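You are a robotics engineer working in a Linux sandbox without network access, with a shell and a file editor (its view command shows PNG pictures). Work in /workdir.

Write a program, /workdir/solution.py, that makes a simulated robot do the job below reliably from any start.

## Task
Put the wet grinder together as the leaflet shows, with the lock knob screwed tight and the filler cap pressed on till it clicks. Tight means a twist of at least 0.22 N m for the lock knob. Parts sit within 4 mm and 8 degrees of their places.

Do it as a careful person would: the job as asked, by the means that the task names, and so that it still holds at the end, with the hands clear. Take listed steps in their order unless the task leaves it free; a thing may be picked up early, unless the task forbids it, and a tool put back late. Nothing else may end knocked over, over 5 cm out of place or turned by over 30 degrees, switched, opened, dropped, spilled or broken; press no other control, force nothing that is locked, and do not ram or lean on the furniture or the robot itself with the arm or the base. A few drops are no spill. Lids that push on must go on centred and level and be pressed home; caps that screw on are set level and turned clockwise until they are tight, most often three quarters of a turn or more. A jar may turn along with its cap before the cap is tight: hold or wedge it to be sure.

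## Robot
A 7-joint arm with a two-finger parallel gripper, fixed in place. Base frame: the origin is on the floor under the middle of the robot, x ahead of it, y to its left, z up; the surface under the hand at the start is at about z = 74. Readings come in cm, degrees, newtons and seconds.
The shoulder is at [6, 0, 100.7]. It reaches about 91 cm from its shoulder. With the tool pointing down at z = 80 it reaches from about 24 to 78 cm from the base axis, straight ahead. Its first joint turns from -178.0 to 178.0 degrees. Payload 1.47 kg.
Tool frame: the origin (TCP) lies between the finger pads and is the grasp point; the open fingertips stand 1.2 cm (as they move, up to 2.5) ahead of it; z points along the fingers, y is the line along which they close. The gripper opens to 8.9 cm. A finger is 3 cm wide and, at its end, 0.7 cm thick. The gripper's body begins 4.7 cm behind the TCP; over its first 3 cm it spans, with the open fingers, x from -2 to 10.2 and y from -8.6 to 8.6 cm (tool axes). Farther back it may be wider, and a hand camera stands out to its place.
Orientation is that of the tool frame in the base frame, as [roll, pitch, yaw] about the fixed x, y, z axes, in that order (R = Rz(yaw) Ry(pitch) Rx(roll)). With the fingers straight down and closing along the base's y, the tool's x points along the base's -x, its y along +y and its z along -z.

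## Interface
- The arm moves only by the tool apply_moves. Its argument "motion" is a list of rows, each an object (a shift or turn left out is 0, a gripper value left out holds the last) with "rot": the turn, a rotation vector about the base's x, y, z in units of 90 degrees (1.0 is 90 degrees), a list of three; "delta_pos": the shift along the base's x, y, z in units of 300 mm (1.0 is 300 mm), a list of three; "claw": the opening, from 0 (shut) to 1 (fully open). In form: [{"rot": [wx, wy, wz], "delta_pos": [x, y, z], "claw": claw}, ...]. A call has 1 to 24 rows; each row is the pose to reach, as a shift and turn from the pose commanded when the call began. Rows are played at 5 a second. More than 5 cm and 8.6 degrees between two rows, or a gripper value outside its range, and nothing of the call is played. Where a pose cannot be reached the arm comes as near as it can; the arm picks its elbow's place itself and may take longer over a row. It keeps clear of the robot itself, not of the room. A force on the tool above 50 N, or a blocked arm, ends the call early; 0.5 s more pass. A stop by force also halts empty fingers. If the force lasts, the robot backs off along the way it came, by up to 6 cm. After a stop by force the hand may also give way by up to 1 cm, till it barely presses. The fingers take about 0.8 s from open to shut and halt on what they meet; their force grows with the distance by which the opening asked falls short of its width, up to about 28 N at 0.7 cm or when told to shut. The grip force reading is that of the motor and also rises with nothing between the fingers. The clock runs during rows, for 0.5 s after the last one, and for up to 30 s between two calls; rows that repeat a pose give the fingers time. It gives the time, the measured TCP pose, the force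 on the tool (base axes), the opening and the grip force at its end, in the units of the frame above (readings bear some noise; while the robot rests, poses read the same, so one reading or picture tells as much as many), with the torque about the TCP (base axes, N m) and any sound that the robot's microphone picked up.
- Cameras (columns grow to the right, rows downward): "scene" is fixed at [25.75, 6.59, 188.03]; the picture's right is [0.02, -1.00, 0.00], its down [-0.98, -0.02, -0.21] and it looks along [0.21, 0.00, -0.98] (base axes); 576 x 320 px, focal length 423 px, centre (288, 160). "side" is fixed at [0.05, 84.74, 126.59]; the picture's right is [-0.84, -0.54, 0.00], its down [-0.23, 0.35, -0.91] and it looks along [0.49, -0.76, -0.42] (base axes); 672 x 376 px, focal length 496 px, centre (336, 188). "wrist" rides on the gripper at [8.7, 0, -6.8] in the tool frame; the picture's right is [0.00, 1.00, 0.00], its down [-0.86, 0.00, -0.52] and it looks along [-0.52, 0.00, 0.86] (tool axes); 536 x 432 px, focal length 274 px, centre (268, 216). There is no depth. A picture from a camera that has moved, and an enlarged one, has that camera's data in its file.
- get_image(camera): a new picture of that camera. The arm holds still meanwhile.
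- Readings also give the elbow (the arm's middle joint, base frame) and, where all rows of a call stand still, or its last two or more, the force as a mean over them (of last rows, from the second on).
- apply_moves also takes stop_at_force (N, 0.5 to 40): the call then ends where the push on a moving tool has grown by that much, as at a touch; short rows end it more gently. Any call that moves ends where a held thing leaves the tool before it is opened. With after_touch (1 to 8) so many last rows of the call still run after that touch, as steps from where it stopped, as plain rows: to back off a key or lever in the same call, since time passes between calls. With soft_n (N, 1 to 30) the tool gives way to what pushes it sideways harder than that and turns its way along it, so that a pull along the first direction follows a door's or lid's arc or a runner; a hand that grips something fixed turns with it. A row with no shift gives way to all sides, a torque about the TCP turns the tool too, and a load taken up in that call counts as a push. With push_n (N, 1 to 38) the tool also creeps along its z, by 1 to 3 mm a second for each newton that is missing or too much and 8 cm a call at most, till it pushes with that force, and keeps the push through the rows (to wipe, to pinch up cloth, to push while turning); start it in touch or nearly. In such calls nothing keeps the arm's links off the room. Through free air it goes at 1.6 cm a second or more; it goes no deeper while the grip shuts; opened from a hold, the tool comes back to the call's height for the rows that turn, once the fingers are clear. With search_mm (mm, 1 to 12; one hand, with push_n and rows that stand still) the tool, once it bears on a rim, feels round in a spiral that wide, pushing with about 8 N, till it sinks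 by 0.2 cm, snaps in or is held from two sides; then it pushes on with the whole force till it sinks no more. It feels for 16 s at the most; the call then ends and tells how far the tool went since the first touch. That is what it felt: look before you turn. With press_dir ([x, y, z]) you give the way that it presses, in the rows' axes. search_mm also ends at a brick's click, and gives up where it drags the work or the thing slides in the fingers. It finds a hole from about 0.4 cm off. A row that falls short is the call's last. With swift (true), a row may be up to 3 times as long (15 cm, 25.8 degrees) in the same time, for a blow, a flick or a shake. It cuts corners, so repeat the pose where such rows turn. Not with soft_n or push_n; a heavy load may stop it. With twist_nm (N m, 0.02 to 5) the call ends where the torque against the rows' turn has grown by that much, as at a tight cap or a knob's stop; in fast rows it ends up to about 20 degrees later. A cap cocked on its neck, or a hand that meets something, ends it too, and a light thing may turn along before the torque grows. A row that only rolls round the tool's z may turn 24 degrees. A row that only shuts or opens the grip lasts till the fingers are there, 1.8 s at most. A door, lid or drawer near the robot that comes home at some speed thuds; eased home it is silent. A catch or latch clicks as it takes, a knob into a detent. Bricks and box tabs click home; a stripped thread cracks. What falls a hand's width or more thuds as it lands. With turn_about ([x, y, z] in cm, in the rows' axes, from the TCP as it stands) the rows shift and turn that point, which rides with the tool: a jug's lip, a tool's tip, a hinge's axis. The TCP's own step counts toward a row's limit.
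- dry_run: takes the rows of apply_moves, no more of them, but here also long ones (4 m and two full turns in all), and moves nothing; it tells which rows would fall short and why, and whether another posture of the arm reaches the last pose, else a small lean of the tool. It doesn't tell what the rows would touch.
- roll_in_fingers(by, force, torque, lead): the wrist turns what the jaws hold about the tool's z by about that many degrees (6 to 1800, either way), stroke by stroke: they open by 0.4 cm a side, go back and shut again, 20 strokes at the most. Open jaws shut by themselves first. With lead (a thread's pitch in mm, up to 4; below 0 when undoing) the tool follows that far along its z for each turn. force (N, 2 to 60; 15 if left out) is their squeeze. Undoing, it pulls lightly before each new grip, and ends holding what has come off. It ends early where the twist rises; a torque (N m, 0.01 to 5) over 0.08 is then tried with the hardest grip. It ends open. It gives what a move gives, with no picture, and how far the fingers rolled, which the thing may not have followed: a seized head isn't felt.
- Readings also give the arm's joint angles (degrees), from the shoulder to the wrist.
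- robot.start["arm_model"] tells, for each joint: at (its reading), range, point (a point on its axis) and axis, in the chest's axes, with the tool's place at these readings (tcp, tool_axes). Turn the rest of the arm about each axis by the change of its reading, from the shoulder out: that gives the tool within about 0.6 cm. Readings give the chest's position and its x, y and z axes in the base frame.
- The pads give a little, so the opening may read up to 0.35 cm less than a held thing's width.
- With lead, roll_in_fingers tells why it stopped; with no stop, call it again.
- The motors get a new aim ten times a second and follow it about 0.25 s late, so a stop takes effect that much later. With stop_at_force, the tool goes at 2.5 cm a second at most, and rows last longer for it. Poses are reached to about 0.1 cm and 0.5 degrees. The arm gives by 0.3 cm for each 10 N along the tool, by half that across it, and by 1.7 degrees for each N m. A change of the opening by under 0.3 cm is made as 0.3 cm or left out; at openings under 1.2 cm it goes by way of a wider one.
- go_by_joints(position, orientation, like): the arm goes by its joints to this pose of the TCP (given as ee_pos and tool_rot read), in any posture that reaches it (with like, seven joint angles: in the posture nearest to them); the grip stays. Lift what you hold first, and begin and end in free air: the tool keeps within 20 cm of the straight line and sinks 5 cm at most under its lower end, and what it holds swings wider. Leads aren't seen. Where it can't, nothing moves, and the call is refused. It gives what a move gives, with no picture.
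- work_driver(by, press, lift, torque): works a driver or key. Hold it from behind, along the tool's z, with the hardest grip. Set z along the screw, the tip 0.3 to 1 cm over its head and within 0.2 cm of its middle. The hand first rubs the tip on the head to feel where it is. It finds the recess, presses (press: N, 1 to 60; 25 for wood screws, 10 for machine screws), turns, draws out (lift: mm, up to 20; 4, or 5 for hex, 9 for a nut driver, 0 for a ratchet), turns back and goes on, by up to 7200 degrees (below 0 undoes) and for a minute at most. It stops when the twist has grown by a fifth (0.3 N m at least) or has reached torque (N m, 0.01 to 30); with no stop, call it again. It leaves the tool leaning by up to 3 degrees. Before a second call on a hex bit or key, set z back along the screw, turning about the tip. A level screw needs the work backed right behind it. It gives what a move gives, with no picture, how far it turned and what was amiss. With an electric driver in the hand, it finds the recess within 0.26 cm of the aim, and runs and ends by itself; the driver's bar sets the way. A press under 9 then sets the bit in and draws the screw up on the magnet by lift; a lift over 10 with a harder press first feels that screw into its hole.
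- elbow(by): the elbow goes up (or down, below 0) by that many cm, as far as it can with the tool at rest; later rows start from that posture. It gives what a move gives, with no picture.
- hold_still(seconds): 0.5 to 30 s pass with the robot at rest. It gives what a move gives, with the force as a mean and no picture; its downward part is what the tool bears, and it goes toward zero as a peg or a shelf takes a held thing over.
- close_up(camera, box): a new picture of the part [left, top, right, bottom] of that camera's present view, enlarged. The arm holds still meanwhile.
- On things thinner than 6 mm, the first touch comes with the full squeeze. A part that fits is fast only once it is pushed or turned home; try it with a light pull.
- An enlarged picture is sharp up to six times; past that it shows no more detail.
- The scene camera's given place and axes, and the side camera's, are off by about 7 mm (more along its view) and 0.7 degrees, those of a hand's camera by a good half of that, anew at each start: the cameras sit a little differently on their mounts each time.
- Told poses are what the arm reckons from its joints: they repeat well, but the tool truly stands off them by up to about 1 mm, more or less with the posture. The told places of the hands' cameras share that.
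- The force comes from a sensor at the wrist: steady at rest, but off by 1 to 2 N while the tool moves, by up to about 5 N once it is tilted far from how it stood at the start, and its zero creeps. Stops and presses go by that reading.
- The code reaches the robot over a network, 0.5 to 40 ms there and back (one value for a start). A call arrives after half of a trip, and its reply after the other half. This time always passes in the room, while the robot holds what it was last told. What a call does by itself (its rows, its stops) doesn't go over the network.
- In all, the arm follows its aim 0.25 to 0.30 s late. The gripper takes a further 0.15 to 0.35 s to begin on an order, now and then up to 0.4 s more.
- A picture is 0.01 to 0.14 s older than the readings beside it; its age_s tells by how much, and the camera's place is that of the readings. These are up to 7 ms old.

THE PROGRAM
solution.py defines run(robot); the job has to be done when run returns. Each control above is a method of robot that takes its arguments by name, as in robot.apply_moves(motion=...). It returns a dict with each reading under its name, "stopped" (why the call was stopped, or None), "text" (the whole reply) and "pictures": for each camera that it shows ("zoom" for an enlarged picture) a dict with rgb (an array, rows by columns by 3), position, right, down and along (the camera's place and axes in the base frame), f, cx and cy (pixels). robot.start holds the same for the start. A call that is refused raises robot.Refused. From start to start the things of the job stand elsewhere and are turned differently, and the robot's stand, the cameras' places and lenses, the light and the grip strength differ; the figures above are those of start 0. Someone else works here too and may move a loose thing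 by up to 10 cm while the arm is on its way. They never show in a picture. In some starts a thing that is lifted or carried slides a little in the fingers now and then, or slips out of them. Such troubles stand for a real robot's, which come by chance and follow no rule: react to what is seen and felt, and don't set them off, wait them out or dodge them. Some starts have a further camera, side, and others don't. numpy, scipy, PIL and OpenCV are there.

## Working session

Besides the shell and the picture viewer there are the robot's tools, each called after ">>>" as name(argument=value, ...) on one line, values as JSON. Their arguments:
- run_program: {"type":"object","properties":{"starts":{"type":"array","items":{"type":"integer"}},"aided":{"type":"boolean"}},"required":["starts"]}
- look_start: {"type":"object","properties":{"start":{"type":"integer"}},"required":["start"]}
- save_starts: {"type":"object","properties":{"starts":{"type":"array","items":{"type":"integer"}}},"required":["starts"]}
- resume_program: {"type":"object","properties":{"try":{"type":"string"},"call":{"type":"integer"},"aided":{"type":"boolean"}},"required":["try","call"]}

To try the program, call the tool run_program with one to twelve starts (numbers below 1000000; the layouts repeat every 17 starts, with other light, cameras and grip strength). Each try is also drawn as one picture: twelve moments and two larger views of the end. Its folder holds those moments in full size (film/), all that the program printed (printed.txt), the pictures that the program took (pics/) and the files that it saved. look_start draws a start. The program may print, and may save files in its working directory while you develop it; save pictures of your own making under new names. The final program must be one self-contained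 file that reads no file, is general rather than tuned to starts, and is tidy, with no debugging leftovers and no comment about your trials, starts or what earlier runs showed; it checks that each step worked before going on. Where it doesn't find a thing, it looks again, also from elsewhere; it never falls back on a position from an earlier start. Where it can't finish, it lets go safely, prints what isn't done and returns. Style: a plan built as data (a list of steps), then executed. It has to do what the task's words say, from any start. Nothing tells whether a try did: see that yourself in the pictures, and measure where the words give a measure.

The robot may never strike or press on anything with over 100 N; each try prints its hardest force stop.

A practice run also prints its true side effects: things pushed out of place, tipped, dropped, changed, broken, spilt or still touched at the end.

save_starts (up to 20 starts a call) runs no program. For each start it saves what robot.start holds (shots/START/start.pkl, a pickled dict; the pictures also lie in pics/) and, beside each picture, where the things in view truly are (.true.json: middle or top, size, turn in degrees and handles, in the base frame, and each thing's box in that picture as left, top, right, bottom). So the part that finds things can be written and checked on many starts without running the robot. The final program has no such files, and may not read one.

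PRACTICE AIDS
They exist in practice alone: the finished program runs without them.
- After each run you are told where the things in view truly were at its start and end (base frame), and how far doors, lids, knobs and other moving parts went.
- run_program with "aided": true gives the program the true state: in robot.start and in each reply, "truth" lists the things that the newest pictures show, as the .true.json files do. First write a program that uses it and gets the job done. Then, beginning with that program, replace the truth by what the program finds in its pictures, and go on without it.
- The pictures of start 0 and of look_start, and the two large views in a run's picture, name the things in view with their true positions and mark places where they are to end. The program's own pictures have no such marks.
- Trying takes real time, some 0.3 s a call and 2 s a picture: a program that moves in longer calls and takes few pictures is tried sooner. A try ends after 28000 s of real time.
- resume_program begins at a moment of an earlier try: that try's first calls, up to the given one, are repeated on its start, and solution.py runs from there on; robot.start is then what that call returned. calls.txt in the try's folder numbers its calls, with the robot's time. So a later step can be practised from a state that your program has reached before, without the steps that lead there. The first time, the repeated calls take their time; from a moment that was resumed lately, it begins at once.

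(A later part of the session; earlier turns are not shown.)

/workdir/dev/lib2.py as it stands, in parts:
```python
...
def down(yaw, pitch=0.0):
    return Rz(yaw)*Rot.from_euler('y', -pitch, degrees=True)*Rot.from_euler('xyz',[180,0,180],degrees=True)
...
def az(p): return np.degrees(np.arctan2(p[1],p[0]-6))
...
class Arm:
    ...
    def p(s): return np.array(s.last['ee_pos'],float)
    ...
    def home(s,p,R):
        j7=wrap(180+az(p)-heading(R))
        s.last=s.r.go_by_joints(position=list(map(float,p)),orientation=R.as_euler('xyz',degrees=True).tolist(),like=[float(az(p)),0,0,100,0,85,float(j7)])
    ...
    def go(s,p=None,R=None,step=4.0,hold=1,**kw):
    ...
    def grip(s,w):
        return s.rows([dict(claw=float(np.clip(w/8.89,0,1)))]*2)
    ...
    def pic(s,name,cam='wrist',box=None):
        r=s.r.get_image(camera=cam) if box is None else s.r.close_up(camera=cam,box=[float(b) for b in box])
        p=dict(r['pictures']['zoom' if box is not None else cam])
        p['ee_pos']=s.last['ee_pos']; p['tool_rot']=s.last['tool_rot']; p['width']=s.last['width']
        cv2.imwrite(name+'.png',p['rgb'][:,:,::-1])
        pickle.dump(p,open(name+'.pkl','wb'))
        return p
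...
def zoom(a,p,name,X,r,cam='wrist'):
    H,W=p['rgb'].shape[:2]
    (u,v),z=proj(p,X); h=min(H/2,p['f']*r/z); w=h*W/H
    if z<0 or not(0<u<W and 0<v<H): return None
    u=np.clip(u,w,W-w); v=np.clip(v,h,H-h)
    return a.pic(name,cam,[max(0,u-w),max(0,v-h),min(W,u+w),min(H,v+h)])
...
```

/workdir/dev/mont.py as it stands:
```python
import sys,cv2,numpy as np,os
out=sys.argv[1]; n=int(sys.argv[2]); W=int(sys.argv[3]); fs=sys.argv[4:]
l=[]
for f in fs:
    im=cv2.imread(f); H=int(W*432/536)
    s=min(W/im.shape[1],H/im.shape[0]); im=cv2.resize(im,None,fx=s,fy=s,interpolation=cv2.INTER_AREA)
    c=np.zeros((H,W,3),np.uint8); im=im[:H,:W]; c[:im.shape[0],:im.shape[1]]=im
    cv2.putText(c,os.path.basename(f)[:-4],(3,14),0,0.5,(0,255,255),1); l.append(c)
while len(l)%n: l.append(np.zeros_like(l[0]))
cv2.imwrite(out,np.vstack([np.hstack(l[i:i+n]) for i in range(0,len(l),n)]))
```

View /tmp/m.png

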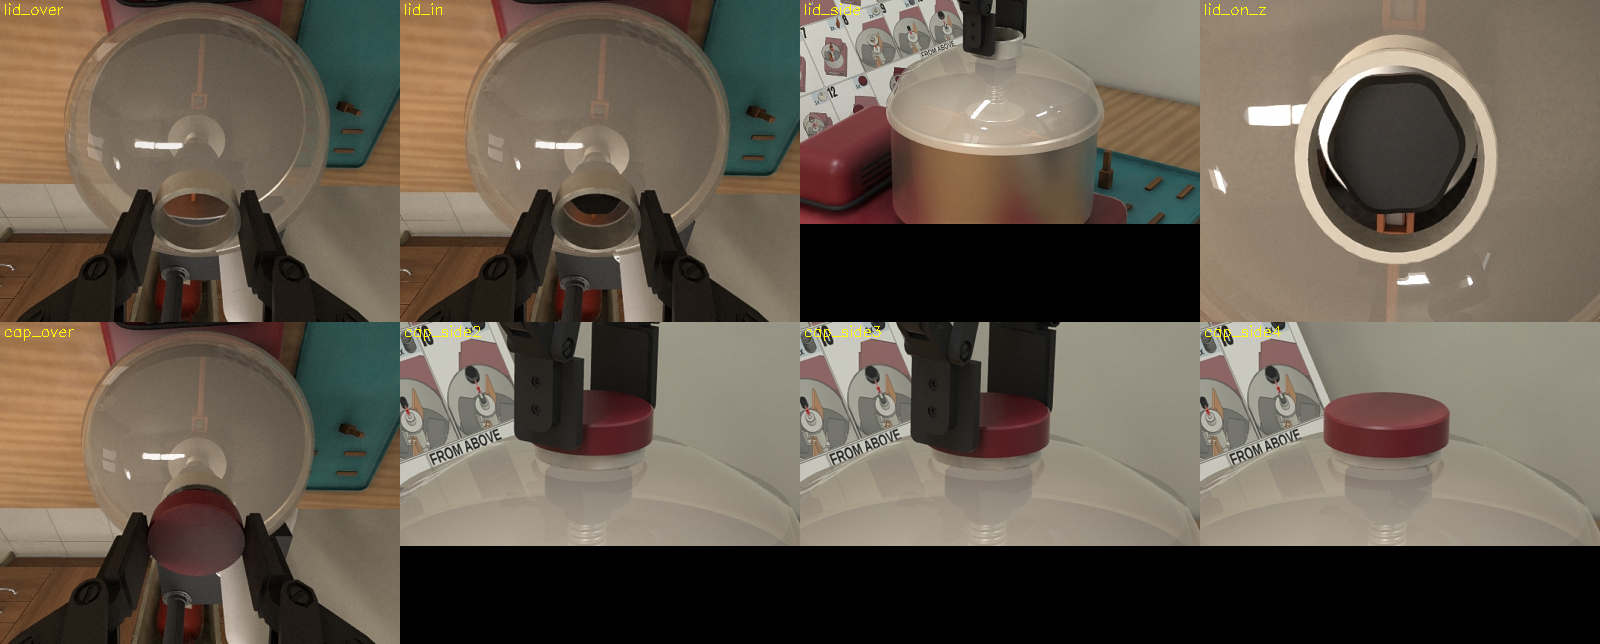

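```bash
cd /workdir; cat dev/lib2.py dev/vis0.py > solution.py; cat >> solution.py <<'EOF'
def drum(robot):
    for c in ('wrist','scene'):
        t=[x for x in robot.get_image(camera=c)['truth'] if x['name']=='grinder drum']
        if t: return t[0]
def run(robot):
    a=Arm(robot)
    d=drum(robot); top=np.array(d['centre'][:2]+[82.45]); h=az(top)+180
    a.grip(4.2); a.home(top+[0,0,20],down(h,-27))
    R=down(h,-27); p=top-1.9*Z-R.apply([.8,0,.75])
    a.go(p+6*Z,R); a.go(p,R,step=.5,stop_at_force=6); a.grip(0)
    def rep(tag):
        d=drum(robot); print(tag,a.last['time_s'],'slide',round(a.p[2]-p[2]-(d['centre'][2]-79.4),2),'tilt',d['tilt'],'F',a.last['force'][2],'w',a.last['width'],a.last['grasp_force'],a.last['stopped'],end=' | ')
    rep('shut'); a.pic('shut')
    a.go(p+3*Z,R,step=.5); rep('up3')
    a.last=robot.hold_still(seconds=10); rep('hold')
    a.go(p+12*Z,R,step=1.5); rep('up12'); a.pic('up')
    q=np.array([-top[1],top[0]-6,0]); q/=np.linalg.norm(q)
    a.go(p+12*Z+10*q,R,step=1.5); a.go(p+12*Z,R,step=1.5); rep('side')
    a.go(p+3*Z,R,step=1.5); rep('dn')
    a.go(p-Z,R,step=.5,stop_at_force=12); rep('set'); a.grip(4.2); a.go(p+12*Z,R)
EOF
```

```text
(no output)
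```

>>> run_program(starts=[1,2,3,4,5,6,7,8], aided=true)

```text
start 1: the program ran to its end; ended at 41 s after 24 calls; force stops 0; side effects: none; picture: runs/023_start1/film.png
truly, at the start (base frame, cm): wet grinder middle [45.0, 17.9, 85.6], turned -85.0 degrees; drive ring middle [55.1, -4.4, 75.0], turned -88.0 degrees; grinder drum middle [34.5, 42.5, 79.4], turned -90.0 degrees; nylon washer middle [55.5, -15.9, 75.4], turned -88.0 degrees; roller holder middle [46.2, -6.2, 77.3], turned -88.0 degrees; roller stone middle [31.1, -5.5, 78.2], turned -88.0 degrees; batter wiper middle [38.1, -5.7, 77.7], turned -178.0 degrees; roller stone middle [31.4, -14.8, 78.2], turned -88.0 degrees; batter wiper middle [38.4, -13.7, 77.7], turned -178.0 degrees; pressure plate middle [47.0, -15.4, 75.2], turned -88.0 degrees; steel spring middle [54.8, -10.7, 75.3], turned -88.0 degrees; drum lid middle [59.9, 45.4, 77.9], turned -85.0 degrees; lock knob middle [62.6, -4.6, 75.5], turned -88.0 degrees; filler cap middle [62.6, -14.1, 75.1], turned -88.0 degrees; teal tray middle [46.3, -10.2, 76.7], turned -88.0 degrees
truly, at the end (base frame, cm): wet grinder middle [45.0, 17.9, 85.6], turned -85.0 degrees; drive ring middle [55.1, -4.4, 75.0], turned -88.0 degrees; grinder drum middle [34.6, 42.7, 79.4], turned -88.0 degrees; roller holder middle [46.2, -6.2, 77.3], turned -88.0 degrees; roller stone middle [31.1, -5.5, 78.2], turned -88.0 degrees; batter wiper middle [38.1, -5.7, 77.7], turned -178.0 degrees; roller stone middle [31.4, -14.8, 78.2], turned -88.0 degrees; batter wiper middle [38.4, -13.7, 77.7], turned -178.0 degrees; pressure plate middle [47.0, -15.4, 75.2], turned -88.0 degrees; steel spring middle [54.8, -10.7,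 75.3], turned -88.0 degrees; drum lid middle [59.9, 45.4, 77.9], turned -85.0 degrees; lock knob middle [62.6, -4.6, 75.5], turned -88.0 degrees; filler cap middle [62.6, -14.1, 75.1], turned -88.0 degrees
shut 11.9 slide 0.03 tilt 0 F 0.2 w 2.62 27.4 None | up3 14.8 slide 0.04 tilt 1 F -13.4 w 2.59 27.9 None | hold 25.4 slide 0.05 tilt 1 F -13.5 w 2.59 27.7 None | up12 28.4 slide 0.12 tilt 1 F -13.2 w 2.59 28.1 None | side 32.8 slide 0.6 tilt 0 F -13.3 w 2.59 28.3 None | dn 35.0 slide 0.64 tilt 0 F -13.5 w 2.59 28.0 None | set 37.2 slide 0.64 tilt 0 F -12.4 w 2.59 27.7 stopped in row 8: the force on the tool changed by as much as was asked; the commanded pose now lies on the row's line, as far along as the tool got |

start 2: the program ran to its end; ended at 37 s after 24 calls; force stops 1, the hardest at 58 N; side effects: none; picture: runs/023_start2/film.png
truly, at the start (base frame, cm): wet grinder middle [36.6, -33.9, 85.6], turned -137.0 degrees; drive ring middle [31.8, -58.0, 75.0], turned -135.0 degrees; grinder drum middle [50.9, -12.0, 79.4], turned -135.0 degrees; nylon washer middle [23.7, -66.1, 75.4], turned -135.0 degrees; roller holder middle [24.4, -52.7, 77.3], turned -135.0 degrees; roller stone middle [14.6, -41.3, 78.2], turned -135.0 degrees; batter wiper middle [19.3, -46.5, 77.7], turned 135.0 degrees; roller stone middle [8.0, -47.9, 78.2], turned -135.0 degrees; batter wiper middle [13.6, -52.1, 77.7], turned 135.0 degrees; pressure plate middle [18.2, -59.5, 75.2], turned -135.0 degrees; steel spring middle [27.0, -62.1, 75.3], turned -135.0 degrees; drum lid middle [71.0, -28.5, 77.9], turned -138.0 degrees; lock knob middle [36.8, -63.6, 75.5], turned -135.0 degrees; filler cap middle [29.8, -70.2, 75.1], turned -135.0 degrees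; teal tray middle [21.6, -55.5, 76.7], turned -135.0 degrees
truly, at the end (base frame, cm): wet grinder middle [36.6, -33.9, 85.6], turned -137.0 degrees; drive ring middle [31.8, -58.0, 75.0], turned -135.0 degrees; grinder drum middle [53.4, -1.9, 79.4], turned -119.0 degrees; nylon washer middle [23.7, -66.1, 75.4], turned -135.0 degrees; roller holder middle [24.4, -52.7, 77.3], turned -135.0 degrees; roller stone middle [14.6, -41.3, 78.2], turned -135.0 degrees; batter wiper middle [19.3, -46.5, 77.7], turned 135.0 degrees; roller stone middle [8.0, -47.9, 78.2], turned -135.0 degrees; batter wiper middle [13.6, -52.1, 77.7], turned 135.0 degrees; pressure plate middle [18.2, -59.5, 75.2], turned -135.0 degrees; drum lid middle [71.0, -28.5, 77.9], turned -138.0 degrees; lock knob middle [36.8, -63.6, 75.5], turned -135.0 degrees; filler cap middle [29.8, -70.2, 75.1], turned -135.0 degrees
shut 10.4 slide 0.02 tilt 0 F 0.0 w 2.72 21.0 None | up3 12.5 slide 1.34 tilt 0 F -13.3 w 2.6 20.8 None | hold 23.0 slide 2.75 tilt 0 F -12.6 w 2.6 21.5 None | up12 25.9 slide 3.21 tilt 0 F -15.8 w 2.6 20.6 None | side 31.1 slide 11.83 tilt 0 F -0.1 w 0.0 15.4 None | dn 33.0 slide 6.77 tilt 0 F 4.0 w 0.0 15.3 stopped in row 7: the force on the tool passed its limit at 58 N (the readings are from after the stop); the commanded pose is now the measured one | set 34.1 slide 6.78 tilt 0 F 2.5 w 0.0 15.2 stopped in row 3: the force on the tool changed by as much as was asked; the commanded pose now lies on the row's line, as far along as the tool got |

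start 3: the program ran to its end; ended at 42 s after 24 calls; force stops 0; side effects: none; picture: runs/023_start3/film.png
truly, at the start (base frame, cm): wet grinder middle [25.7, 48.7, 85.6], turned -46.0 degrees; drive ring middle [47.4, 42.4, 75.0], turned -45.0 degrees; grinder drum middle [2.5, 61.4, 79.4], turned -41.0 degrees; nylon washer middle [55.5, 34.3, 75.4], turned -45.0 degrees; roller holder middle [42.1, 35.0, 77.3], turned -45.0 degrees; roller stone middle [30.7, 25.2, 78.2], turned -45.0 degrees; batter wiper middle [35.9, 29.9, 77.7], turned -135.0 degrees; roller stone middle [37.2, 18.6, 78.2], turned -45.0 degrees; batter wiper middle [41.5, 24.2, 77.7], turned -135.0 degrees; pressure plate middle [48.9, 28.8, 75.2], turned -45.0 degrees; steel spring middle [51.5, 37.6, 75.3], turned -45.0 degrees; drum lid middle [18.7, 80.3, 77.9], turned -42.0 degrees; lock knob middle [53.0, 47.4, 75.5], turned -45.0 degrees; filler cap middle [59.5, 40.4, 75.1], turned -45.0 degrees; teal tray middle [44.9, 32.2, 76.7], turned -45.0 degrees
truly, at the end (base frame, cm): wet grinder middle [25.7, 48.7, 85.6], turned -46.0 degrees; drive ring middle [47.4, 42.4, 75.0], turned -45.0 degrees; grinder drum middle [2.4, 61.6, 79.4], turned -44.0 degrees; nylon washer middle [55.5, 34.3, 75.4], turned -45.0 degrees; roller holder middle [42.1, 35.0, 77.3], turned -45.0 degrees; roller stone middle [30.7, 25.2, 78.2], turned -45.0 degrees; batter wiper middle [35.9, 29.9, 77.7], turned -135.0 degrees; roller stone middle [37.2, 18.6, 78.2], turned -45.0 degrees; batter wiper middle [41.5, 24.2, 77.7], turned -135.0 degrees; pressure plate middle [48.9, 28.8, 75.2], turned -45.0 degrees; steel spring middle [51.5, 37.6, 75.3], turned -45.0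 degrees; drum lid middle [18.7, 80.3, 77.9], turned -42.0 degrees; lock knob middle [53.0, 47.4, 75.5], turned -45.0 degrees; filler cap middle [59.5, 40.4, 75.1], turned -45.0 degrees
shut 12.1 slide 0.02 tilt 0 F 0.3 w 2.73 28.2 None | up3 15.0 slide 0.03 tilt 1 F -13.3 w 2.73 28.3 None | hold 25.6 slide 0.03 tilt 1 F -13.3 w 2.73 28.1 None | up12 27.6 slide 0.04 tilt 2 F -13.0 w 2.73 28.0 None | side 33.0 slide 0.12 tilt 1 F -13.1 w 2.73 27.2 None | dn 36.0 slide 0.14 tilt 1 F -13.2 w 2.69 27.1 None | set 38.4 slide 0.11 tilt 0 F -9.8 w 2.69 28.0 stopped in row 9: the force on the tool changed by as much as was asked; the commanded pose now lies on the row's line, as far along as the tool got |

start 4: the program ran to its end; ended at 39 s after 24 calls; force stops 0; side effects: none; picture: runs/023_start4/film.png
truly, at the start (base frame, cm): wet grinder middle [39.0, 39.6, 85.6], turned -48.0 degrees; drive ring middle [62.1, 34.4, 75.0], turned -44.0 degrees; grinder drum middle [16.6, 53.5, 79.4], turned -46.0 degrees; nylon washer middle [70.4, 26.4, 75.4], turned -44.0 degrees; roller holder middle [56.9, 26.9, 77.3], turned -44.0 degrees; roller stone middle [45.7, 16.9, 78.2], turned -44.0 degrees; batter wiper middle [50.8, 21.6, 77.7], turned -134.0 degrees; roller stone middle [52.4, 10.4, 78.2], turned -44.0 degrees; batter wiper middle [56.6, 16.1, 77.7], turned -134.0 degrees; pressure plate middle [63.9, 20.8, 75.2], turned -44.0 degrees; steel spring middle [66.3, 29.6, 75.3], turned -44.0 degrees; drum lid middle [35.9, 72.4, 77.9], turned -49.0 degrees; lock knob middle [67.7, 39.4, 75.5], turned -44.0 degrees; filler cap middle [74.3, 32.6, 75.1], turned -44.0 degrees; teal tray middle [59.8, 24.1, 76.7], turned -44.0 degrees
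truly, at the end (base frame, cm): wet grinder middle [39.0, 39.6, 85.6], turned -48.0 degrees; drive ring middle [62.1, 34.4, 75.0], turned -44.0 degrees; grinder drum middle [16.7, 53.7, 79.4], turned -45.0 degrees; nylon washer middle [70.4, 26.4, 75.4], turned -44.0 degrees; roller holder middle [56.9, 26.9, 77.3], turned -44.0 degrees; roller stone middle [45.7, 16.9, 78.2], turned -44.0 degrees; batter wiper middle [50.8, 21.6, 77.7], turned -134.0 degrees; roller stone middle [52.4, 10.4, 78.2], turned -44.0 degrees; batter wiper middle [56.6, 16.1, 77.7], turned -134.0 degrees; pressure plate middle [63.9, 20.8, 75.2], turned -44.0 degrees; steel spring middle [66.3, 29.6, 75.3], turned -44.0 degrees; drum lid middle [35.9, 72.4, 77.9], turned -49.0 degrees; lock knob middle [67.7, 39.4, 75.5], turned -44.0 degrees; filler cap middle [74.3, 32.6, 75.1], turned -44.0 degrees
shut 11.6 slide -0.05 tilt 0 F 0.5 w 2.76 28.0 None | up3 14.6 slide -0.06 tilt 0 F -13.4 w 2.76 27.8 None | hold 25.2 slide -0.02 tilt 0 F -13.1 w 2.76 28.5 None | up12 27.4 slide -0.04 tilt 0 F -12.7 w 2.76 27.9 None | side 32.5 slide 0.08 tilt 1 F -13.0 w 2.76 28.2 None | dn 34.4 slide 4.42 tilt 0 F 0.3 w 0.0 22.8 stopped in row 7: the held thing left the tool; the commanded pose is now the measured one | set 35.6 slide 4.4 tilt 0 F 0.9 w 0.0 22.9 stopped in row 3: the force on the tool changed by as much as was asked; the commanded pose now lies on the row's line, as far along as the tool got |

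start 5: the program ran to its end; ended at 41 s after 24 calls; force stops 0; side effects: none; picture: runs/023_start5/film.png
truly, at the start (base frame, cm): wet grinder middle [36.3, 34.4, 85.6], turned -45.0 degrees; drive ring middle [62.5, 28.1, 75.0], turned -45.0 degrees; grinder drum middle [15.6, 47.4, 79.4], turned -45.0 degrees; nylon washer middle [70.6, 20.0, 75.4], turned -45.0 degrees; roller holder middle [57.1, 20.7, 77.3], turned -45.0 degrees; roller stone middle [45.7, 11.0, 78.2], turned -45.0 degrees; batter wiper middle [50.9, 15.7, 77.7], turned -135.0 degrees; roller stone middle [52.2, 4.4, 78.2], turned -45.0 degrees; batter wiper middle [56.5, 10.0, 77.7], turned -135.0 degrees; pressure plate middle [64.0, 14.6, 75.2], turned -45.0 degrees; steel spring middle [66.5, 23.3, 75.3], turned -45.0 degrees; drum lid middle [31.1, 67.8, 77.9], turned -56.0 degrees; lock knob middle [68.2, 33.1, 75.5], turned -45.0 degrees; filler cap middle [74.6, 26.1, 75.1], turned -45.0 degrees
truly, at the end (base frame, cm): wet grinder middle [36.3, 34.4, 85.6], turned -45.0 degrees; drive ring middle [62.5, 28.1, 75.0], turned -45.0 degrees; grinder drum middle [15.6, 47.6, 79.4], turned -44.0 degrees; nylon washer middle [70.6, 20.0, 75.4], turned -45.0 degrees; roller holder middle [57.1, 20.7, 77.3], turned -45.0 degrees; roller stone middle [45.7, 11.0, 78.2], turned -45.0 degrees; batter wiper middle [50.9, 15.7, 77.7], turned -135.0 degrees; roller stone middle [52.2, 4.4, 78.2], turned -45.0 degrees; batter wiper middle [56.5, 10.0, 77.7], turned -135.0 degrees; pressure plate middle [64.0, 14.6, 75.2], turned -45.0 degrees; steel spring middle [66.5, 23.3, 75.3], turned -45.0 degrees; drum lid middle [31.1, 67.8, 77.9], turned -56.0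 degrees; lock knob middle [68.2, 33.1, 75.5], turned -45.0 degrees; filler cap middle [74.6, 26.1, 75.1], turned -45.0 degrees
shut 10.9 slide 0.04 tilt 0 F 0.6 w 2.76 26.6 None | up3 13.8 slide 0.04 tilt 1 F -13.8 w 2.76 27.1 None | hold 24.3 slide 0.07 tilt 1 F -13.4 w 2.76 26.9 None | up12 27.4 slide 0.12 tilt 1 F -13.3 w 2.76 27.3 None | side 31.8 slide 0.05 tilt 1 F -13.1 w 2.76 27.0 None | dn 34.7 slide 0.05 tilt 0 F -13.1 w 2.76 27.1 None | set 37.1 slide 0.11 tilt 0 F -10.8 w 2.76 27.3 stopped in row 9: the force on the tool changed by as much as was asked; the commanded pose now lies on the row's line, as far along as the tool got |

start 6: the program ran to its end; ended at 38 s after 24 calls; force stops 0; side effects: none; picture: runs/023_start6/film.png
truly, at the start (base frame, cm): wet grinder middle [37.0, 33.5, 85.6], turned -40.0 degrees; drive ring middle [62.4, 27.0, 75.0], turned -45.0 degrees; grinder drum middle [13.5, 49.5, 79.4], turned -49.0 degrees; nylon washer middle [70.6, 19.0, 75.4], turned -45.0 degrees; roller holder middle [57.2, 19.6, 77.3], turned -45.0 degrees; roller stone middle [45.9, 9.7, 78.2], turned -45.0 degrees; batter wiper middle [51.0, 14.4, 77.7], turned -135.0 degrees; roller stone middle [52.5, 3.1, 78.2], turned -45.0 degrees; batter wiper middle [56.7, 8.8, 77.7], turned -135.0 degrees; pressure plate middle [64.1, 13.5, 75.2], turned -45.0 degrees; steel spring middle [66.6, 22.3, 75.3], turned -45.0 degrees; drum lid middle [32.6, 69.3, 77.9], turned -43.0 degrees; lock knob middle [68.0, 32.0, 75.5], turned -45.0 degrees; filler cap middle [74.6, 25.1, 75.1], turned -45.0 degrees; teal tray middle [60.0, 16.8, 76.7], turned -45.0 degrees
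truly, at the end (base frame, cm): wet grinder middle [37.0, 33.5, 85.6], turned -40.0 degrees; drive ring middle [62.4, 27.0, 75.0], turned -45.0 degrees; grinder drum middle [13.2, 48.4, 79.4], turned -63.0 degrees; nylon washer middle [70.6, 19.0, 75.4], turned -45.0 degrees; roller holder middle [57.2, 19.6, 77.3], turned -45.0 degrees; roller stone middle [45.9, 9.7, 78.2], turned -45.0 degrees; batter wiper middle [51.0, 14.4, 77.7], turned -135.0 degrees; roller stone middle [52.5, 3.1, 78.2], turned -45.0 degrees; batter wiper middle [56.7, 8.8, 77.7], turned -135.0 degrees; pressure plate middle [64.1, 13.5, 75.2], turned -45.0 degrees; steel spring middle [66.6, 22.3, 75.3], turned -45.0 degrees; drum lid middle [32.6, 69.3, 77.9], turned -43.0 degrees; lock knob middle [68.0, 32.0, 75.5], turned -45.0 degrees; filler cap middle [74.6, 25.1, 75.1], turned -45.0 degrees
shut 11.2 slide 0.06 tilt 0 F -0.2 w 2.73 21.5 None | up3 14.1 slide 1.9 tilt 0 F -12.7 w 2.6 23.0 None | hold 24.6 slide 3.07 tilt 0 F -12.4 w 2.6 21.9 None | up12 26.5 slide 10.78 tilt 0 F -0.6 w 0.0 16.5 stopped in row 6: the held thing left the tool; the commanded pose is now the measured one | side 31.7 slide 12.04 tilt 0 F -0.3 w 0.0 15.9 None | dn 34.0 slide 3.67 tilt 0 F 12.6 w 0.0 16.0 None | set 35.1 slide 3.68 tilt 0 F 2.1 w 0.0 15.7 stopped in row 3: the force on the tool changed by as much as was asked; the commanded pose now lies on the row's line, as far along as the tool got |

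start 7: the program ran to its end; ended at 40 s after 24 calls; force stops 0; side effects: none; picture: runs/023_start7/film.png
truly, at the start (base frame, cm): wet grinder middle [52.1, 11.5, 85.6], turned -87.0 degrees; drive ring middle [64.0, -9.8, 75.0], turned -91.0 degrees; grinder drum middle [45.3, 40.8, 79.4], turned -89.0 degrees; nylon washer middle [63.8, -21.3, 75.4], turned -91.0 degrees; roller holder middle [54.9, -11.1, 77.3], turned -91.0 degrees; roller stone middle [40.0, -9.7, 78.2], turned -91.0 degrees; batter wiper middle [47.0, -10.2, 77.7], turned 179.0 degrees; roller stone middle [39.8, -19.0, 78.2], turned -91.0 degrees; batter wiper middle [46.8, -18.2, 77.7], turned 179.0 degrees; pressure plate middle [55.3, -20.3, 75.2], turned -91.0 degrees; steel spring middle [63.4, -16.1, 75.3], turned -91.0 degrees; drum lid middle [70.3, 41.2, 77.9], turned -76.0 degrees; lock knob middle [71.5, -10.4, 75.5], turned -91.0 degrees; filler cap middle [71.0, -19.9, 75.1], turned -91.0 degrees; teal tray middle [54.9, -15.1, 76.7], turned -91.0 degrees
truly, at the end (base frame, cm): wet grinder middle [52.1, 11.5, 85.6], turned -87.0 degrees; drive ring middle [64.0, -9.8, 75.0], turned -91.0 degrees; grinder drum middle [45.5, 41.0, 79.4], turned -98.0 degrees; nylon washer middle [63.8, -21.3, 75.4], turned -91.0 degrees; roller holder middle [54.9, -11.1, 77.3], turned -91.0 degrees; roller stone middle [40.0, -9.7, 78.2], turned -91.0 degrees; batter wiper middle [47.0, -10.2, 77.7], turned 179.0 degrees; roller stone middle [39.8, -19.0, 78.2], turned -91.0 degrees; batter wiper middle [46.8, -18.2, 77.7], turned 179.0 degrees; pressure plate middle [55.3, -20.3, 75.2], turned -91.0 degrees; drum lid middle [70.3, 41.2, 77.9], turned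 -76.0 degrees; lock knob middle [71.5, -10.4, 75.5], turned -91.0 degrees; filler cap middle [71.0, -19.9, 75.1], turned -91.0 degrees
shut 11.5 slide 0.07 tilt 0 F 0.2 w 2.72 28.0 None | up3 14.3 slide 0.18 tilt 1 F -13.2 w 2.72 27.6 None | hold 24.8 slide 0.28 tilt 1 F -13.4 w 2.64 28.4 None | up12 27.1 slide 0.26 tilt 2 F -12.8 w 2.64 27.7 None | side 32.3 slide 0.24 tilt 1 F -13.4 w 2.64 27.5 None | dn 34.5 slide 0.28 tilt 1 F -13.2 w 2.64 27.6 None | set 36.9 slide 0.31 tilt 0 F -10.7 w 2.6 27.9 stopped in row 10: the force on the tool changed by as much as was asked; the commanded pose now lies on the row's line, as far along as the tool got |

start 8: the program ran to its end; ended at 42 s after 24 calls; force stops 0; side effects: none; picture: runs/023_start8/film.png
truly, at the start (base frame, cm): wet grinder middle [32.6, 41.1, 85.6], turned -41.0 degrees; drive ring middle [56.0, 35.6, 75.0], turned -48.0 degrees; grinder drum middle [9.0, 54.2, 79.4], turned -38.0 degrees; nylon washer middle [63.6, 27.0, 75.4], turned -48.0 degrees; roller holder middle [50.3, 28.5, 77.3], turned -48.0 degrees; roller stone middle [38.3, 19.3, 78.2], turned -48.0 degrees; batter wiper middle [43.8, 23.7, 77.7], turned -138.0 degrees; roller stone middle [44.5, 12.4, 78.2], turned -48.0 degrees; batter wiper middle [49.1, 17.7, 77.7], turned -138.0 degrees; pressure plate middle [56.8, 21.9, 75.2], turned -48.0 degrees; steel spring middle [59.8, 30.5, 75.3], turned -48.0 degrees; drum lid middle [25.0, 75.0, 77.9], turned -51.0 degrees; lock knob middle [61.9, 40.2, 75.5], turned -48.0 degrees; filler cap middle [68.0, 32.9, 75.1], turned -48.0 degrees
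truly, at the end (base frame, cm): wet grinder middle [32.6, 41.1, 85.6], turned -41.0 degrees; drive ring middle [56.0, 35.6, 75.0], turned -48.0 degrees; grinder drum middle [9.0, 54.4, 79.4], turned -38.0 degrees; nylon washer middle [63.6, 27.0, 75.4], turned -48.0 degrees; roller holder middle [50.3, 28.5, 77.3], turned -48.0 degrees; roller stone middle [38.3, 19.3, 78.2], turned -48.0 degrees; batter wiper middle [43.8, 23.7, 77.7], turned -138.0 degrees; roller stone middle [44.5, 12.4, 78.2], turned -48.0 degrees; batter wiper middle [49.1, 17.7, 77.7], turned -138.0 degrees; pressure plate middle [56.8, 21.9, 75.2], turned -48.0 degrees; steel spring middle [59.8, 30.5, 75.3], turned -48.0 degrees; drum lid middle [25.0, 75.0, 77.9], turned -51.0 degrees; lock knob middle [61.9, 40.2, 75.5], turned -48.0 degrees; filler cap middle [68.0, 32.9, 75.1], turned -48.0 degrees
shut 11.9 slide -0.01 tilt 0 F 0.3 w 2.75 27.4 None | up3 14.9 slide 0.06 tilt 0 F -13.3 w 2.75 28.2 None | hold 25.5 slide 0.0 tilt 0 F -13.4 w 2.75 27.7 None | up12 28.3 slide -0.01 tilt 0 F -12.7 w 2.75 28.0 None | side 32.7 slide 0.1 tilt 0 F -13.1 w 2.75 28.0 None | dn 35.7 slide 0.11 tilt 0 F -13.3 w 2.75 28.1 None | set 38.1 slide 0.09 tilt 0 F -10.4 w 2.75 27.7 stopped in row 9: the force on the tool changed by as much as was asked; the commanded pose now lies on the row's line, as far along as the tool got |
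```

```bash
cd /workdir; cat dev/lib2.py dev/vis0.py > solution.py; cat >> solution.py <<'EOF'
def drum(robot):
    for c in ('wrist','scene'):
        t=[x for x in robot.get_image(camera=c)['truth'] if x['name']=='grinder drum']
        if t: return t[0]
def run(robot):
    a=Arm(robot)
    d=drum(robot); top=np.array(d['centre'][:2]+[84.85]); h=az(top)+180
    a.grip(2.5); a.home(top+[0,0,20],down(h))
    for depth in (4.2,5.5,6.6):
        d=drum(robot); top=np.array(d['centre'][:2]+[84.85]); R=down(h)
        p=top+R.apply([0,-10.0,0])-(depth-2.5)*Z
        a.grip(2.5); a.go(p+10*Z,R); a.go(p,R,step=.5,stop_at_force=6); a.grip(0); p=a.p
        def rep(tag):
            d=drum(robot); print(tag,'dz',round(a.p[2]-p[2],1),'foot',d['foot_top_z'][0],'tilt',d['tilt'],'F',a.last['force'][2],'M',a.last['moment'][:2],'w',a.last['width'],a.last['grasp_force'],(a.last['stopped'] or '')[:30])
        rep('shut %.1f'%depth)
        for dz in (1,2,3.5,5):
            a.go(p+dz*Z,R,step=.3); rep('up')
        zoom(a,a.pic('s','side'),'side%.0f'%depth,top,16,'side'); a.pic('w%.0f'%depth)
        a.go(p+.5*Z,R,step=.5,stop_at_force=15); a.grip(2.5); a.go(p+10*Z,R)
EOF
```

```text
(no output)
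```

>>> run_program(starts=[2], aided=true)

```text
start 2: the program ran to its end; ended at 68 s after 66 calls; force stops 0; side effects: none; picture: runs/024_start2/film.png
truly, at the start (base frame, cm): wet grinder middle [36.6, -33.9, 85.6], turned -137.0 degrees; drive ring middle [31.8, -58.0, 75.0], turned -135.0 degrees; grinder drum middle [50.9, -12.0, 79.4], turned -135.0 degrees; nylon washer middle [23.7, -66.1, 75.4], turned -135.0 degrees; roller holder middle [24.4, -52.7, 77.3], turned -135.0 degrees; roller stone middle [14.6, -41.3, 78.2], turned -135.0 degrees; batter wiper middle [19.3, -46.5, 77.7], turned 135.0 degrees; roller stone middle [8.0, -47.9, 78.2], turned -135.0 degrees; batter wiper middle [13.6, -52.1, 77.7], turned 135.0 degrees; pressure plate middle [18.2, -59.5, 75.2], turned -135.0 degrees; steel spring middle [27.0, -62.1, 75.3], turned -135.0 degrees; drum lid middle [71.0, -28.5, 77.9], turned -138.0 degrees; lock knob middle [36.8, -63.6, 75.5], turned -135.0 degrees; filler cap middle [29.8, -70.2, 75.1], turned -135.0 degrees; teal tray middle [21.6, -55.5, 76.7], turned -135.0 degrees
truly, at the end (base frame, cm): wet grinder middle [36.6, -33.9, 85.6], turned -137.0 degrees; drive ring middle [31.8, -58.0, 75.0], turned -135.0 degrees; grinder drum middle [51.1, -12.1, 79.4], turned -134.0 degrees; nylon washer middle [23.7, -66.1, 75.4], turned -135.0 degrees; roller holder middle [24.4, -52.7, 77.3], turned -135.0 degrees; roller stone middle [14.6, -41.3, 78.2], turned -135.0 degrees; batter wiper middle [19.3, -46.5, 77.7], turned 135.0 degrees; roller stone middle [8.0, -47.9, 78.2], turned -135.0 degrees; batter wiper middle [13.6, -52.1, 77.7], turned 135.0 degrees; pressure plate middle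 [18.2, -59.5, 75.2], turned -135.0 degrees; steel spring middle [27.0, -62.1, 75.3], turned -135.0 degrees; drum lid middle [71.0, -28.5, 77.9], turned -138.0 degrees; lock knob middle [36.8, -63.6, 75.5], turned -135.0 degrees; filler cap middle [29.8, -70.2, 75.1], turned -135.0 degrees
shut 4.2 dz 0.0 foot 74.0 tilt 0 F 0.0 M [0.03, -0.01] w 0.4 19.5 
up dz 0.7 foot 73.9 tilt 2 F -9.9 M [0.59, -0.05] w 0.44 19.0 
up dz 2.3 foot 73.6 tilt 7 F -11.0 M [0.78, -0.19] w 0.84 21.4 
up dz 3.4 foot 73.3 tilt 10 F -12.2 M [0.84, -0.21] w 1.08 21.0 
up dz 5.1 foot 72.9 tilt 15 F -11.8 M [0.79, -0.23] w 1.37 21.1 
shut 5.5 dz 0.0 foot 74.0 tilt 0 F 0.1 M [0.02, 0.04] w 0.4 19.0 
up dz 0.6 foot 73.9 tilt 2 F -10.5 M [0.62, -0.23] w 0.44 19.7 
up dz 2.4 foot 73.5 tilt 7 F -10.8 M [0.81, -0.15] w 0.87 21.3 
up dz 3.5 foot 73.3 tilt 10 F -11.9 M [0.86, -0.21] w 1.08 20.7 
up dz 5.0 foot 72.9 tilt 15 F -12.3 M [0.88, -0.22] w 1.37 20.8 
shut 6.6 dz 0.0 foot 74.0 tilt 0 F -0.1 M [0.03, -0.08] w 0.4 19.6 
up dz 0.6 foot 73.9 tilt 2 F -10.6 M [0.72, -0.15] w 0.44 19.4 
up dz 2.0 foot 73.6 tilt 6 F -11.4 M [0.79, -0.16] w 0.72 20.4 
up dz 3.9 foot 73.2 tilt 11 F -11.8 M [0.89, -0.19] w 1.2 20.9 
up dz 4.9 foot 73.4 tilt 13 F -13.4 M [1.15, -0.31] w 1.27 20.9
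```

```bash
cd /workdir; cd $(ls -d runs/* | tail -1); python3 ../../dev/mont.py /tmp/m.png 3 500 side4.png side6.png side7.png w4.png w6.png w7.png
```

```text
(no output)
```

View /tmp/m.png

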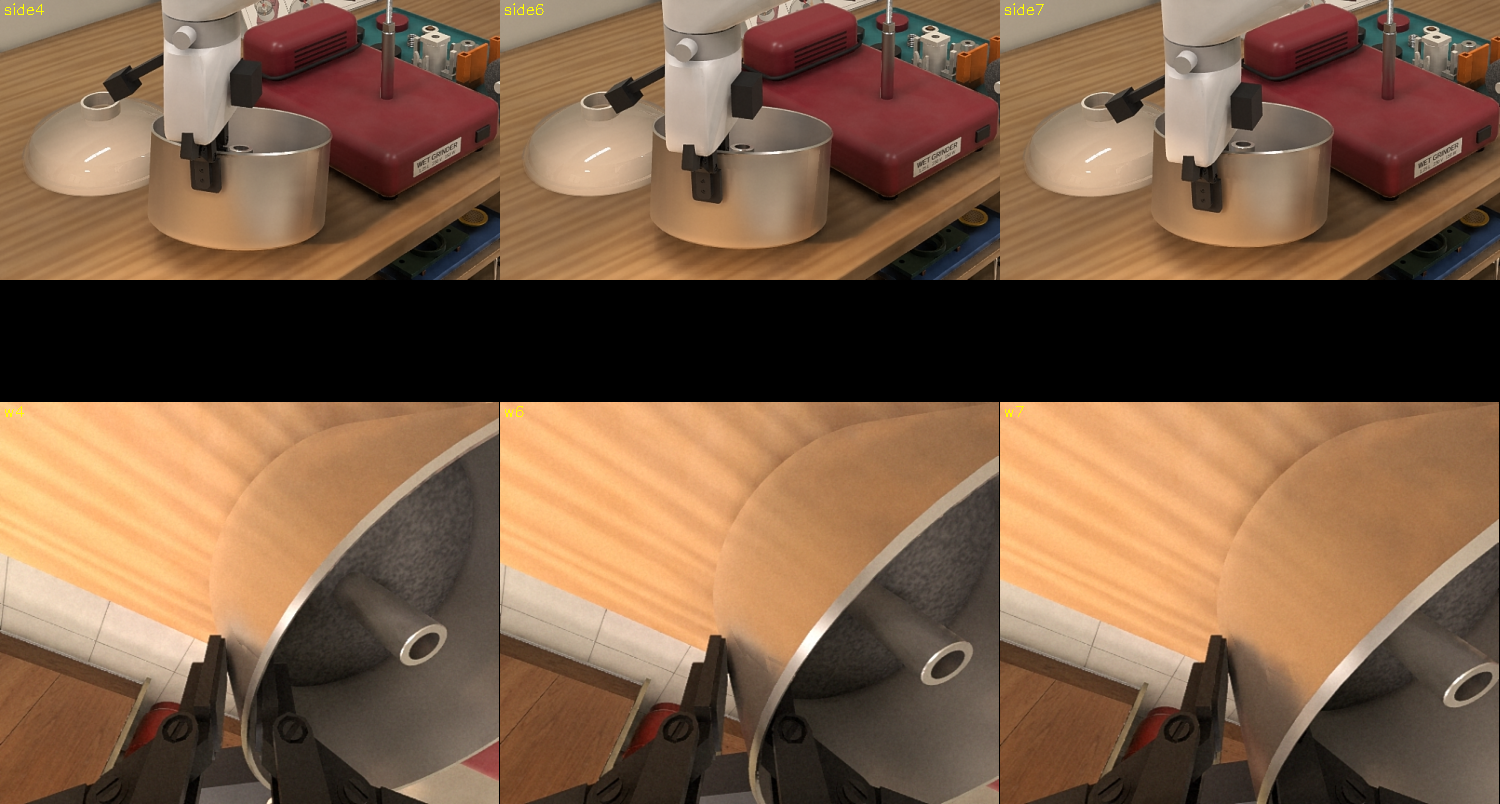

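```bash
cd /workdir; cat dev/lib2.py dev/vis0.py > solution.py; cat >> solution.py <<'EOF'
def drum(robot):
    for c in ('wrist','scene'):
        t=[x for x in robot.get_image(camera=c)['truth'] if x['name']=='grinder drum']
        if t: return t[0]
def run(robot):
    a=Arm(robot)
    d=drum(robot); top=np.array(d['centre'][:2]+[82.45]); h=az(top)+180
    a.grip(4.2); a.home(top+[0,0,20],down(h))
    for pitch,depth,wide in ((0,.6,4.2),(0,1.2,4.2),(0,1.8,4.2),(0,1.8,8),(0,3,4.2),(-27,1.0,4.2),(-27,2.0,4.2),(-27,3.0,4.2)):
        R=down(h,pitch); d=drum(robot); top=np.array(d['centre'][:2]+[82.45])
        p=top-depth*Z-R.apply([0,0,2.48])
        a.grip(wide); a.go(p+5*Z,R); a.go(p,R,step=.5,stop_at_force=6); a.grip(0); p=a.p
        out=[]
        for dz in (.3,.6,.9,1.2):
            a.go(p-dz*Z,R,step=.1,hold=0); out.append(a.last['force'][2])
        a.go(p-.5*Z,R,step=.1,hold=0); a.go(p+1*Z,R,step=.1,hold=2); d=drum(robot)
        print(pitch,depth,wide,'push',out,'w',a.last['width'],a.last['grasp_force'],'pull',a.last['force'][2],'lift',round(d['centre'][2]-79.4,1),round(a.p[2]-p[2],1))
        a.go(p-.6*Z,R,step=.5,stop_at_force=14); a.grip(4.2); a.go(p+8*Z,R)
EOF
```

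```text
(no output)
```

>>> run_program(starts=[2], aided=true)

```text
start 2: the program ran to its end; ended at 202 s after 131 calls; force stops 0; side effects: none; picture: runs/025_start2/film.png
truly, at the start (base frame, cm): wet grinder middle [36.6, -33.9, 85.6], turned -137.0 degrees; drive ring middle [31.8, -58.0, 75.0], turned -135.0 degrees; grinder drum middle [50.9, -12.0, 79.4], turned -135.0 degrees; nylon washer middle [23.7, -66.1, 75.4], turned -135.0 degrees; roller holder middle [24.4, -52.7, 77.3], turned -135.0 degrees; roller stone middle [14.6, -41.3, 78.2], turned -135.0 degrees; batter wiper middle [19.3, -46.5, 77.7], turned 135.0 degrees; roller stone middle [8.0, -47.9, 78.2], turned -135.0 degrees; batter wiper middle [13.6, -52.1, 77.7], turned 135.0 degrees; pressure plate middle [18.2, -59.5, 75.2], turned -135.0 degrees; steel spring middle [27.0, -62.1, 75.3], turned -135.0 degrees; drum lid middle [71.0, -28.5, 77.9], turned -138.0 degrees; lock knob middle [36.8, -63.6, 75.5], turned -135.0 degrees; filler cap middle [29.8, -70.2, 75.1], turned -135.0 degrees; teal tray middle [21.6, -55.5, 76.7], turned -135.0 degrees
truly, at the end (base frame, cm): wet grinder middle [36.6, -33.9, 85.6], turned -137.0 degrees; drive ring middle [31.8, -58.0, 75.0], turned -135.0 degrees; grinder drum middle [50.5, -11.7, 79.4], turned -123.0 degrees; nylon washer middle [23.7, -66.1, 75.4], turned -135.0 degrees; roller holder middle [24.4, -52.7, 77.3], turned -135.0 degrees; roller stone middle [14.6, -41.3, 78.2], turned -135.0 degrees; batter wiper middle [19.3, -46.5, 77.7], turned 135.0 degrees; roller stone middle [8.0, -47.9, 78.2], turned -135.0 degrees; batter wiper middle [13.6, -52.1, 77.7], turned 135.0 degrees;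 pressure plate middle [18.2, -59.5, 75.2], turned -135.0 degrees; drum lid middle [71.0, -28.5, 77.9], turned -138.0 degrees; lock knob middle [36.8, -63.6, 75.5], turned -135.0 degrees; filler cap middle [29.8, -70.2, 75.1], turned -135.0 degrees
0 0.6 4.2 push [6.1, 12.0, 12.8, 12.5] w 2.6 21.3 pull -13.4 lift 0.5 0.4
0 1.2 4.2 push [6.2, 11.8, 12.2, 12.4] w 2.6 21.4 pull -13.5 lift 0.9 0.3
0 1.8 4.2 push [5.1, 12.3, 12.7, 12.3] w 2.6 21.0 pull -13.4 lift 0.6 0.4
0 1.8 8 push [5.9, 11.7, 12.5, 12.2] w 2.6 20.5 pull -13.4 lift 0.8 0.4
0 3 4.2 push [6.4, 12.0, 12.7, 12.9] w 2.6 21.0 pull -13.3 lift 1.0 0.3
-27 1.0 4.2 push [6.3, 12.3, 11.8, 12.8] w 2.6 20.9 pull -13.0 lift 0.3 0.2
-27 2.0 4.2 push [6.1, 11.8, 12.8, 12.5] w 2.6 20.5 pull -13.1 lift 0.6 0.2
-27 3.0 4.2 push [6.8, 12.0, 12.7, 12.9] w 2.6 20.6 pull -12.9 lift 0.6 0.4
```

```bash
cd /workdir; cat dev/lib2.py dev/vis0.py > solution.py; cat >> solution.py <<'EOF'
def drum(robot):
    for c in ('wrist','scene'):
        t=[x for x in robot.get_image(camera=c)['truth'] if x['name']=='grinder drum']
        if t: return t[0]
def run(robot):
    a=Arm(robot)
    d=drum(robot); top=np.array(d['centre'][:2]+[84.85]); h=az(top)+180
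    a.grip(2.5); a.home(top+[0,0,20],down(h))
    R=down(h)
    p=top+R.apply([0,-10.0,0])-(7.6-2.5)*Z
    a.go(p+10*Z,R); a.go(p+2*Z,R,step=1); a.go(p,R,step=.25,stop_at_force=4); print('depth',top[2]-a.p[2]+2.5,a.last['stopped'] is not None); a.go(a.p+.15*Z); a.grip(0); p=a.p
    def rep(tag):
        d=drum(robot); print(tag,'dz',round(a.p[2]-p[2],1),'c',a.R.inv().apply(np.array(d['centre'])-a.p),'tilt',d['tilt'],'F',a.last['force'][2],'M',np.round(np.linalg.norm(a.last['moment'][:2]),2),'w',a.last['width'],(a.last['stopped'] or '')[:30])
    rep('shut')
    for dz in (2,4,6):
        a.go(p+dz*Z,R,step=.3); rep('up')
    for r in (5,10,13):
        a.go(p+6*Z,R*Rot.from_euler('x',-r,degrees=True),step=.3); rep('roll%d'%r)
    a.pic('w'); zoom(a,a.pic('s','side'),'side',top,18,'side')
    a.last=robot.hold_still(seconds=10); rep('hold')
    for st in (1,2,4):
        a.go(p+14*Z,step=st); a.go(p+6*Z,step=st); rep('updown%d'%st)
    a.go(p-Z,step=.5,stop_at_force=12); a.grip(2.5); a.go(a.p+10*Z)
EOF
```

```text
(no output)
```

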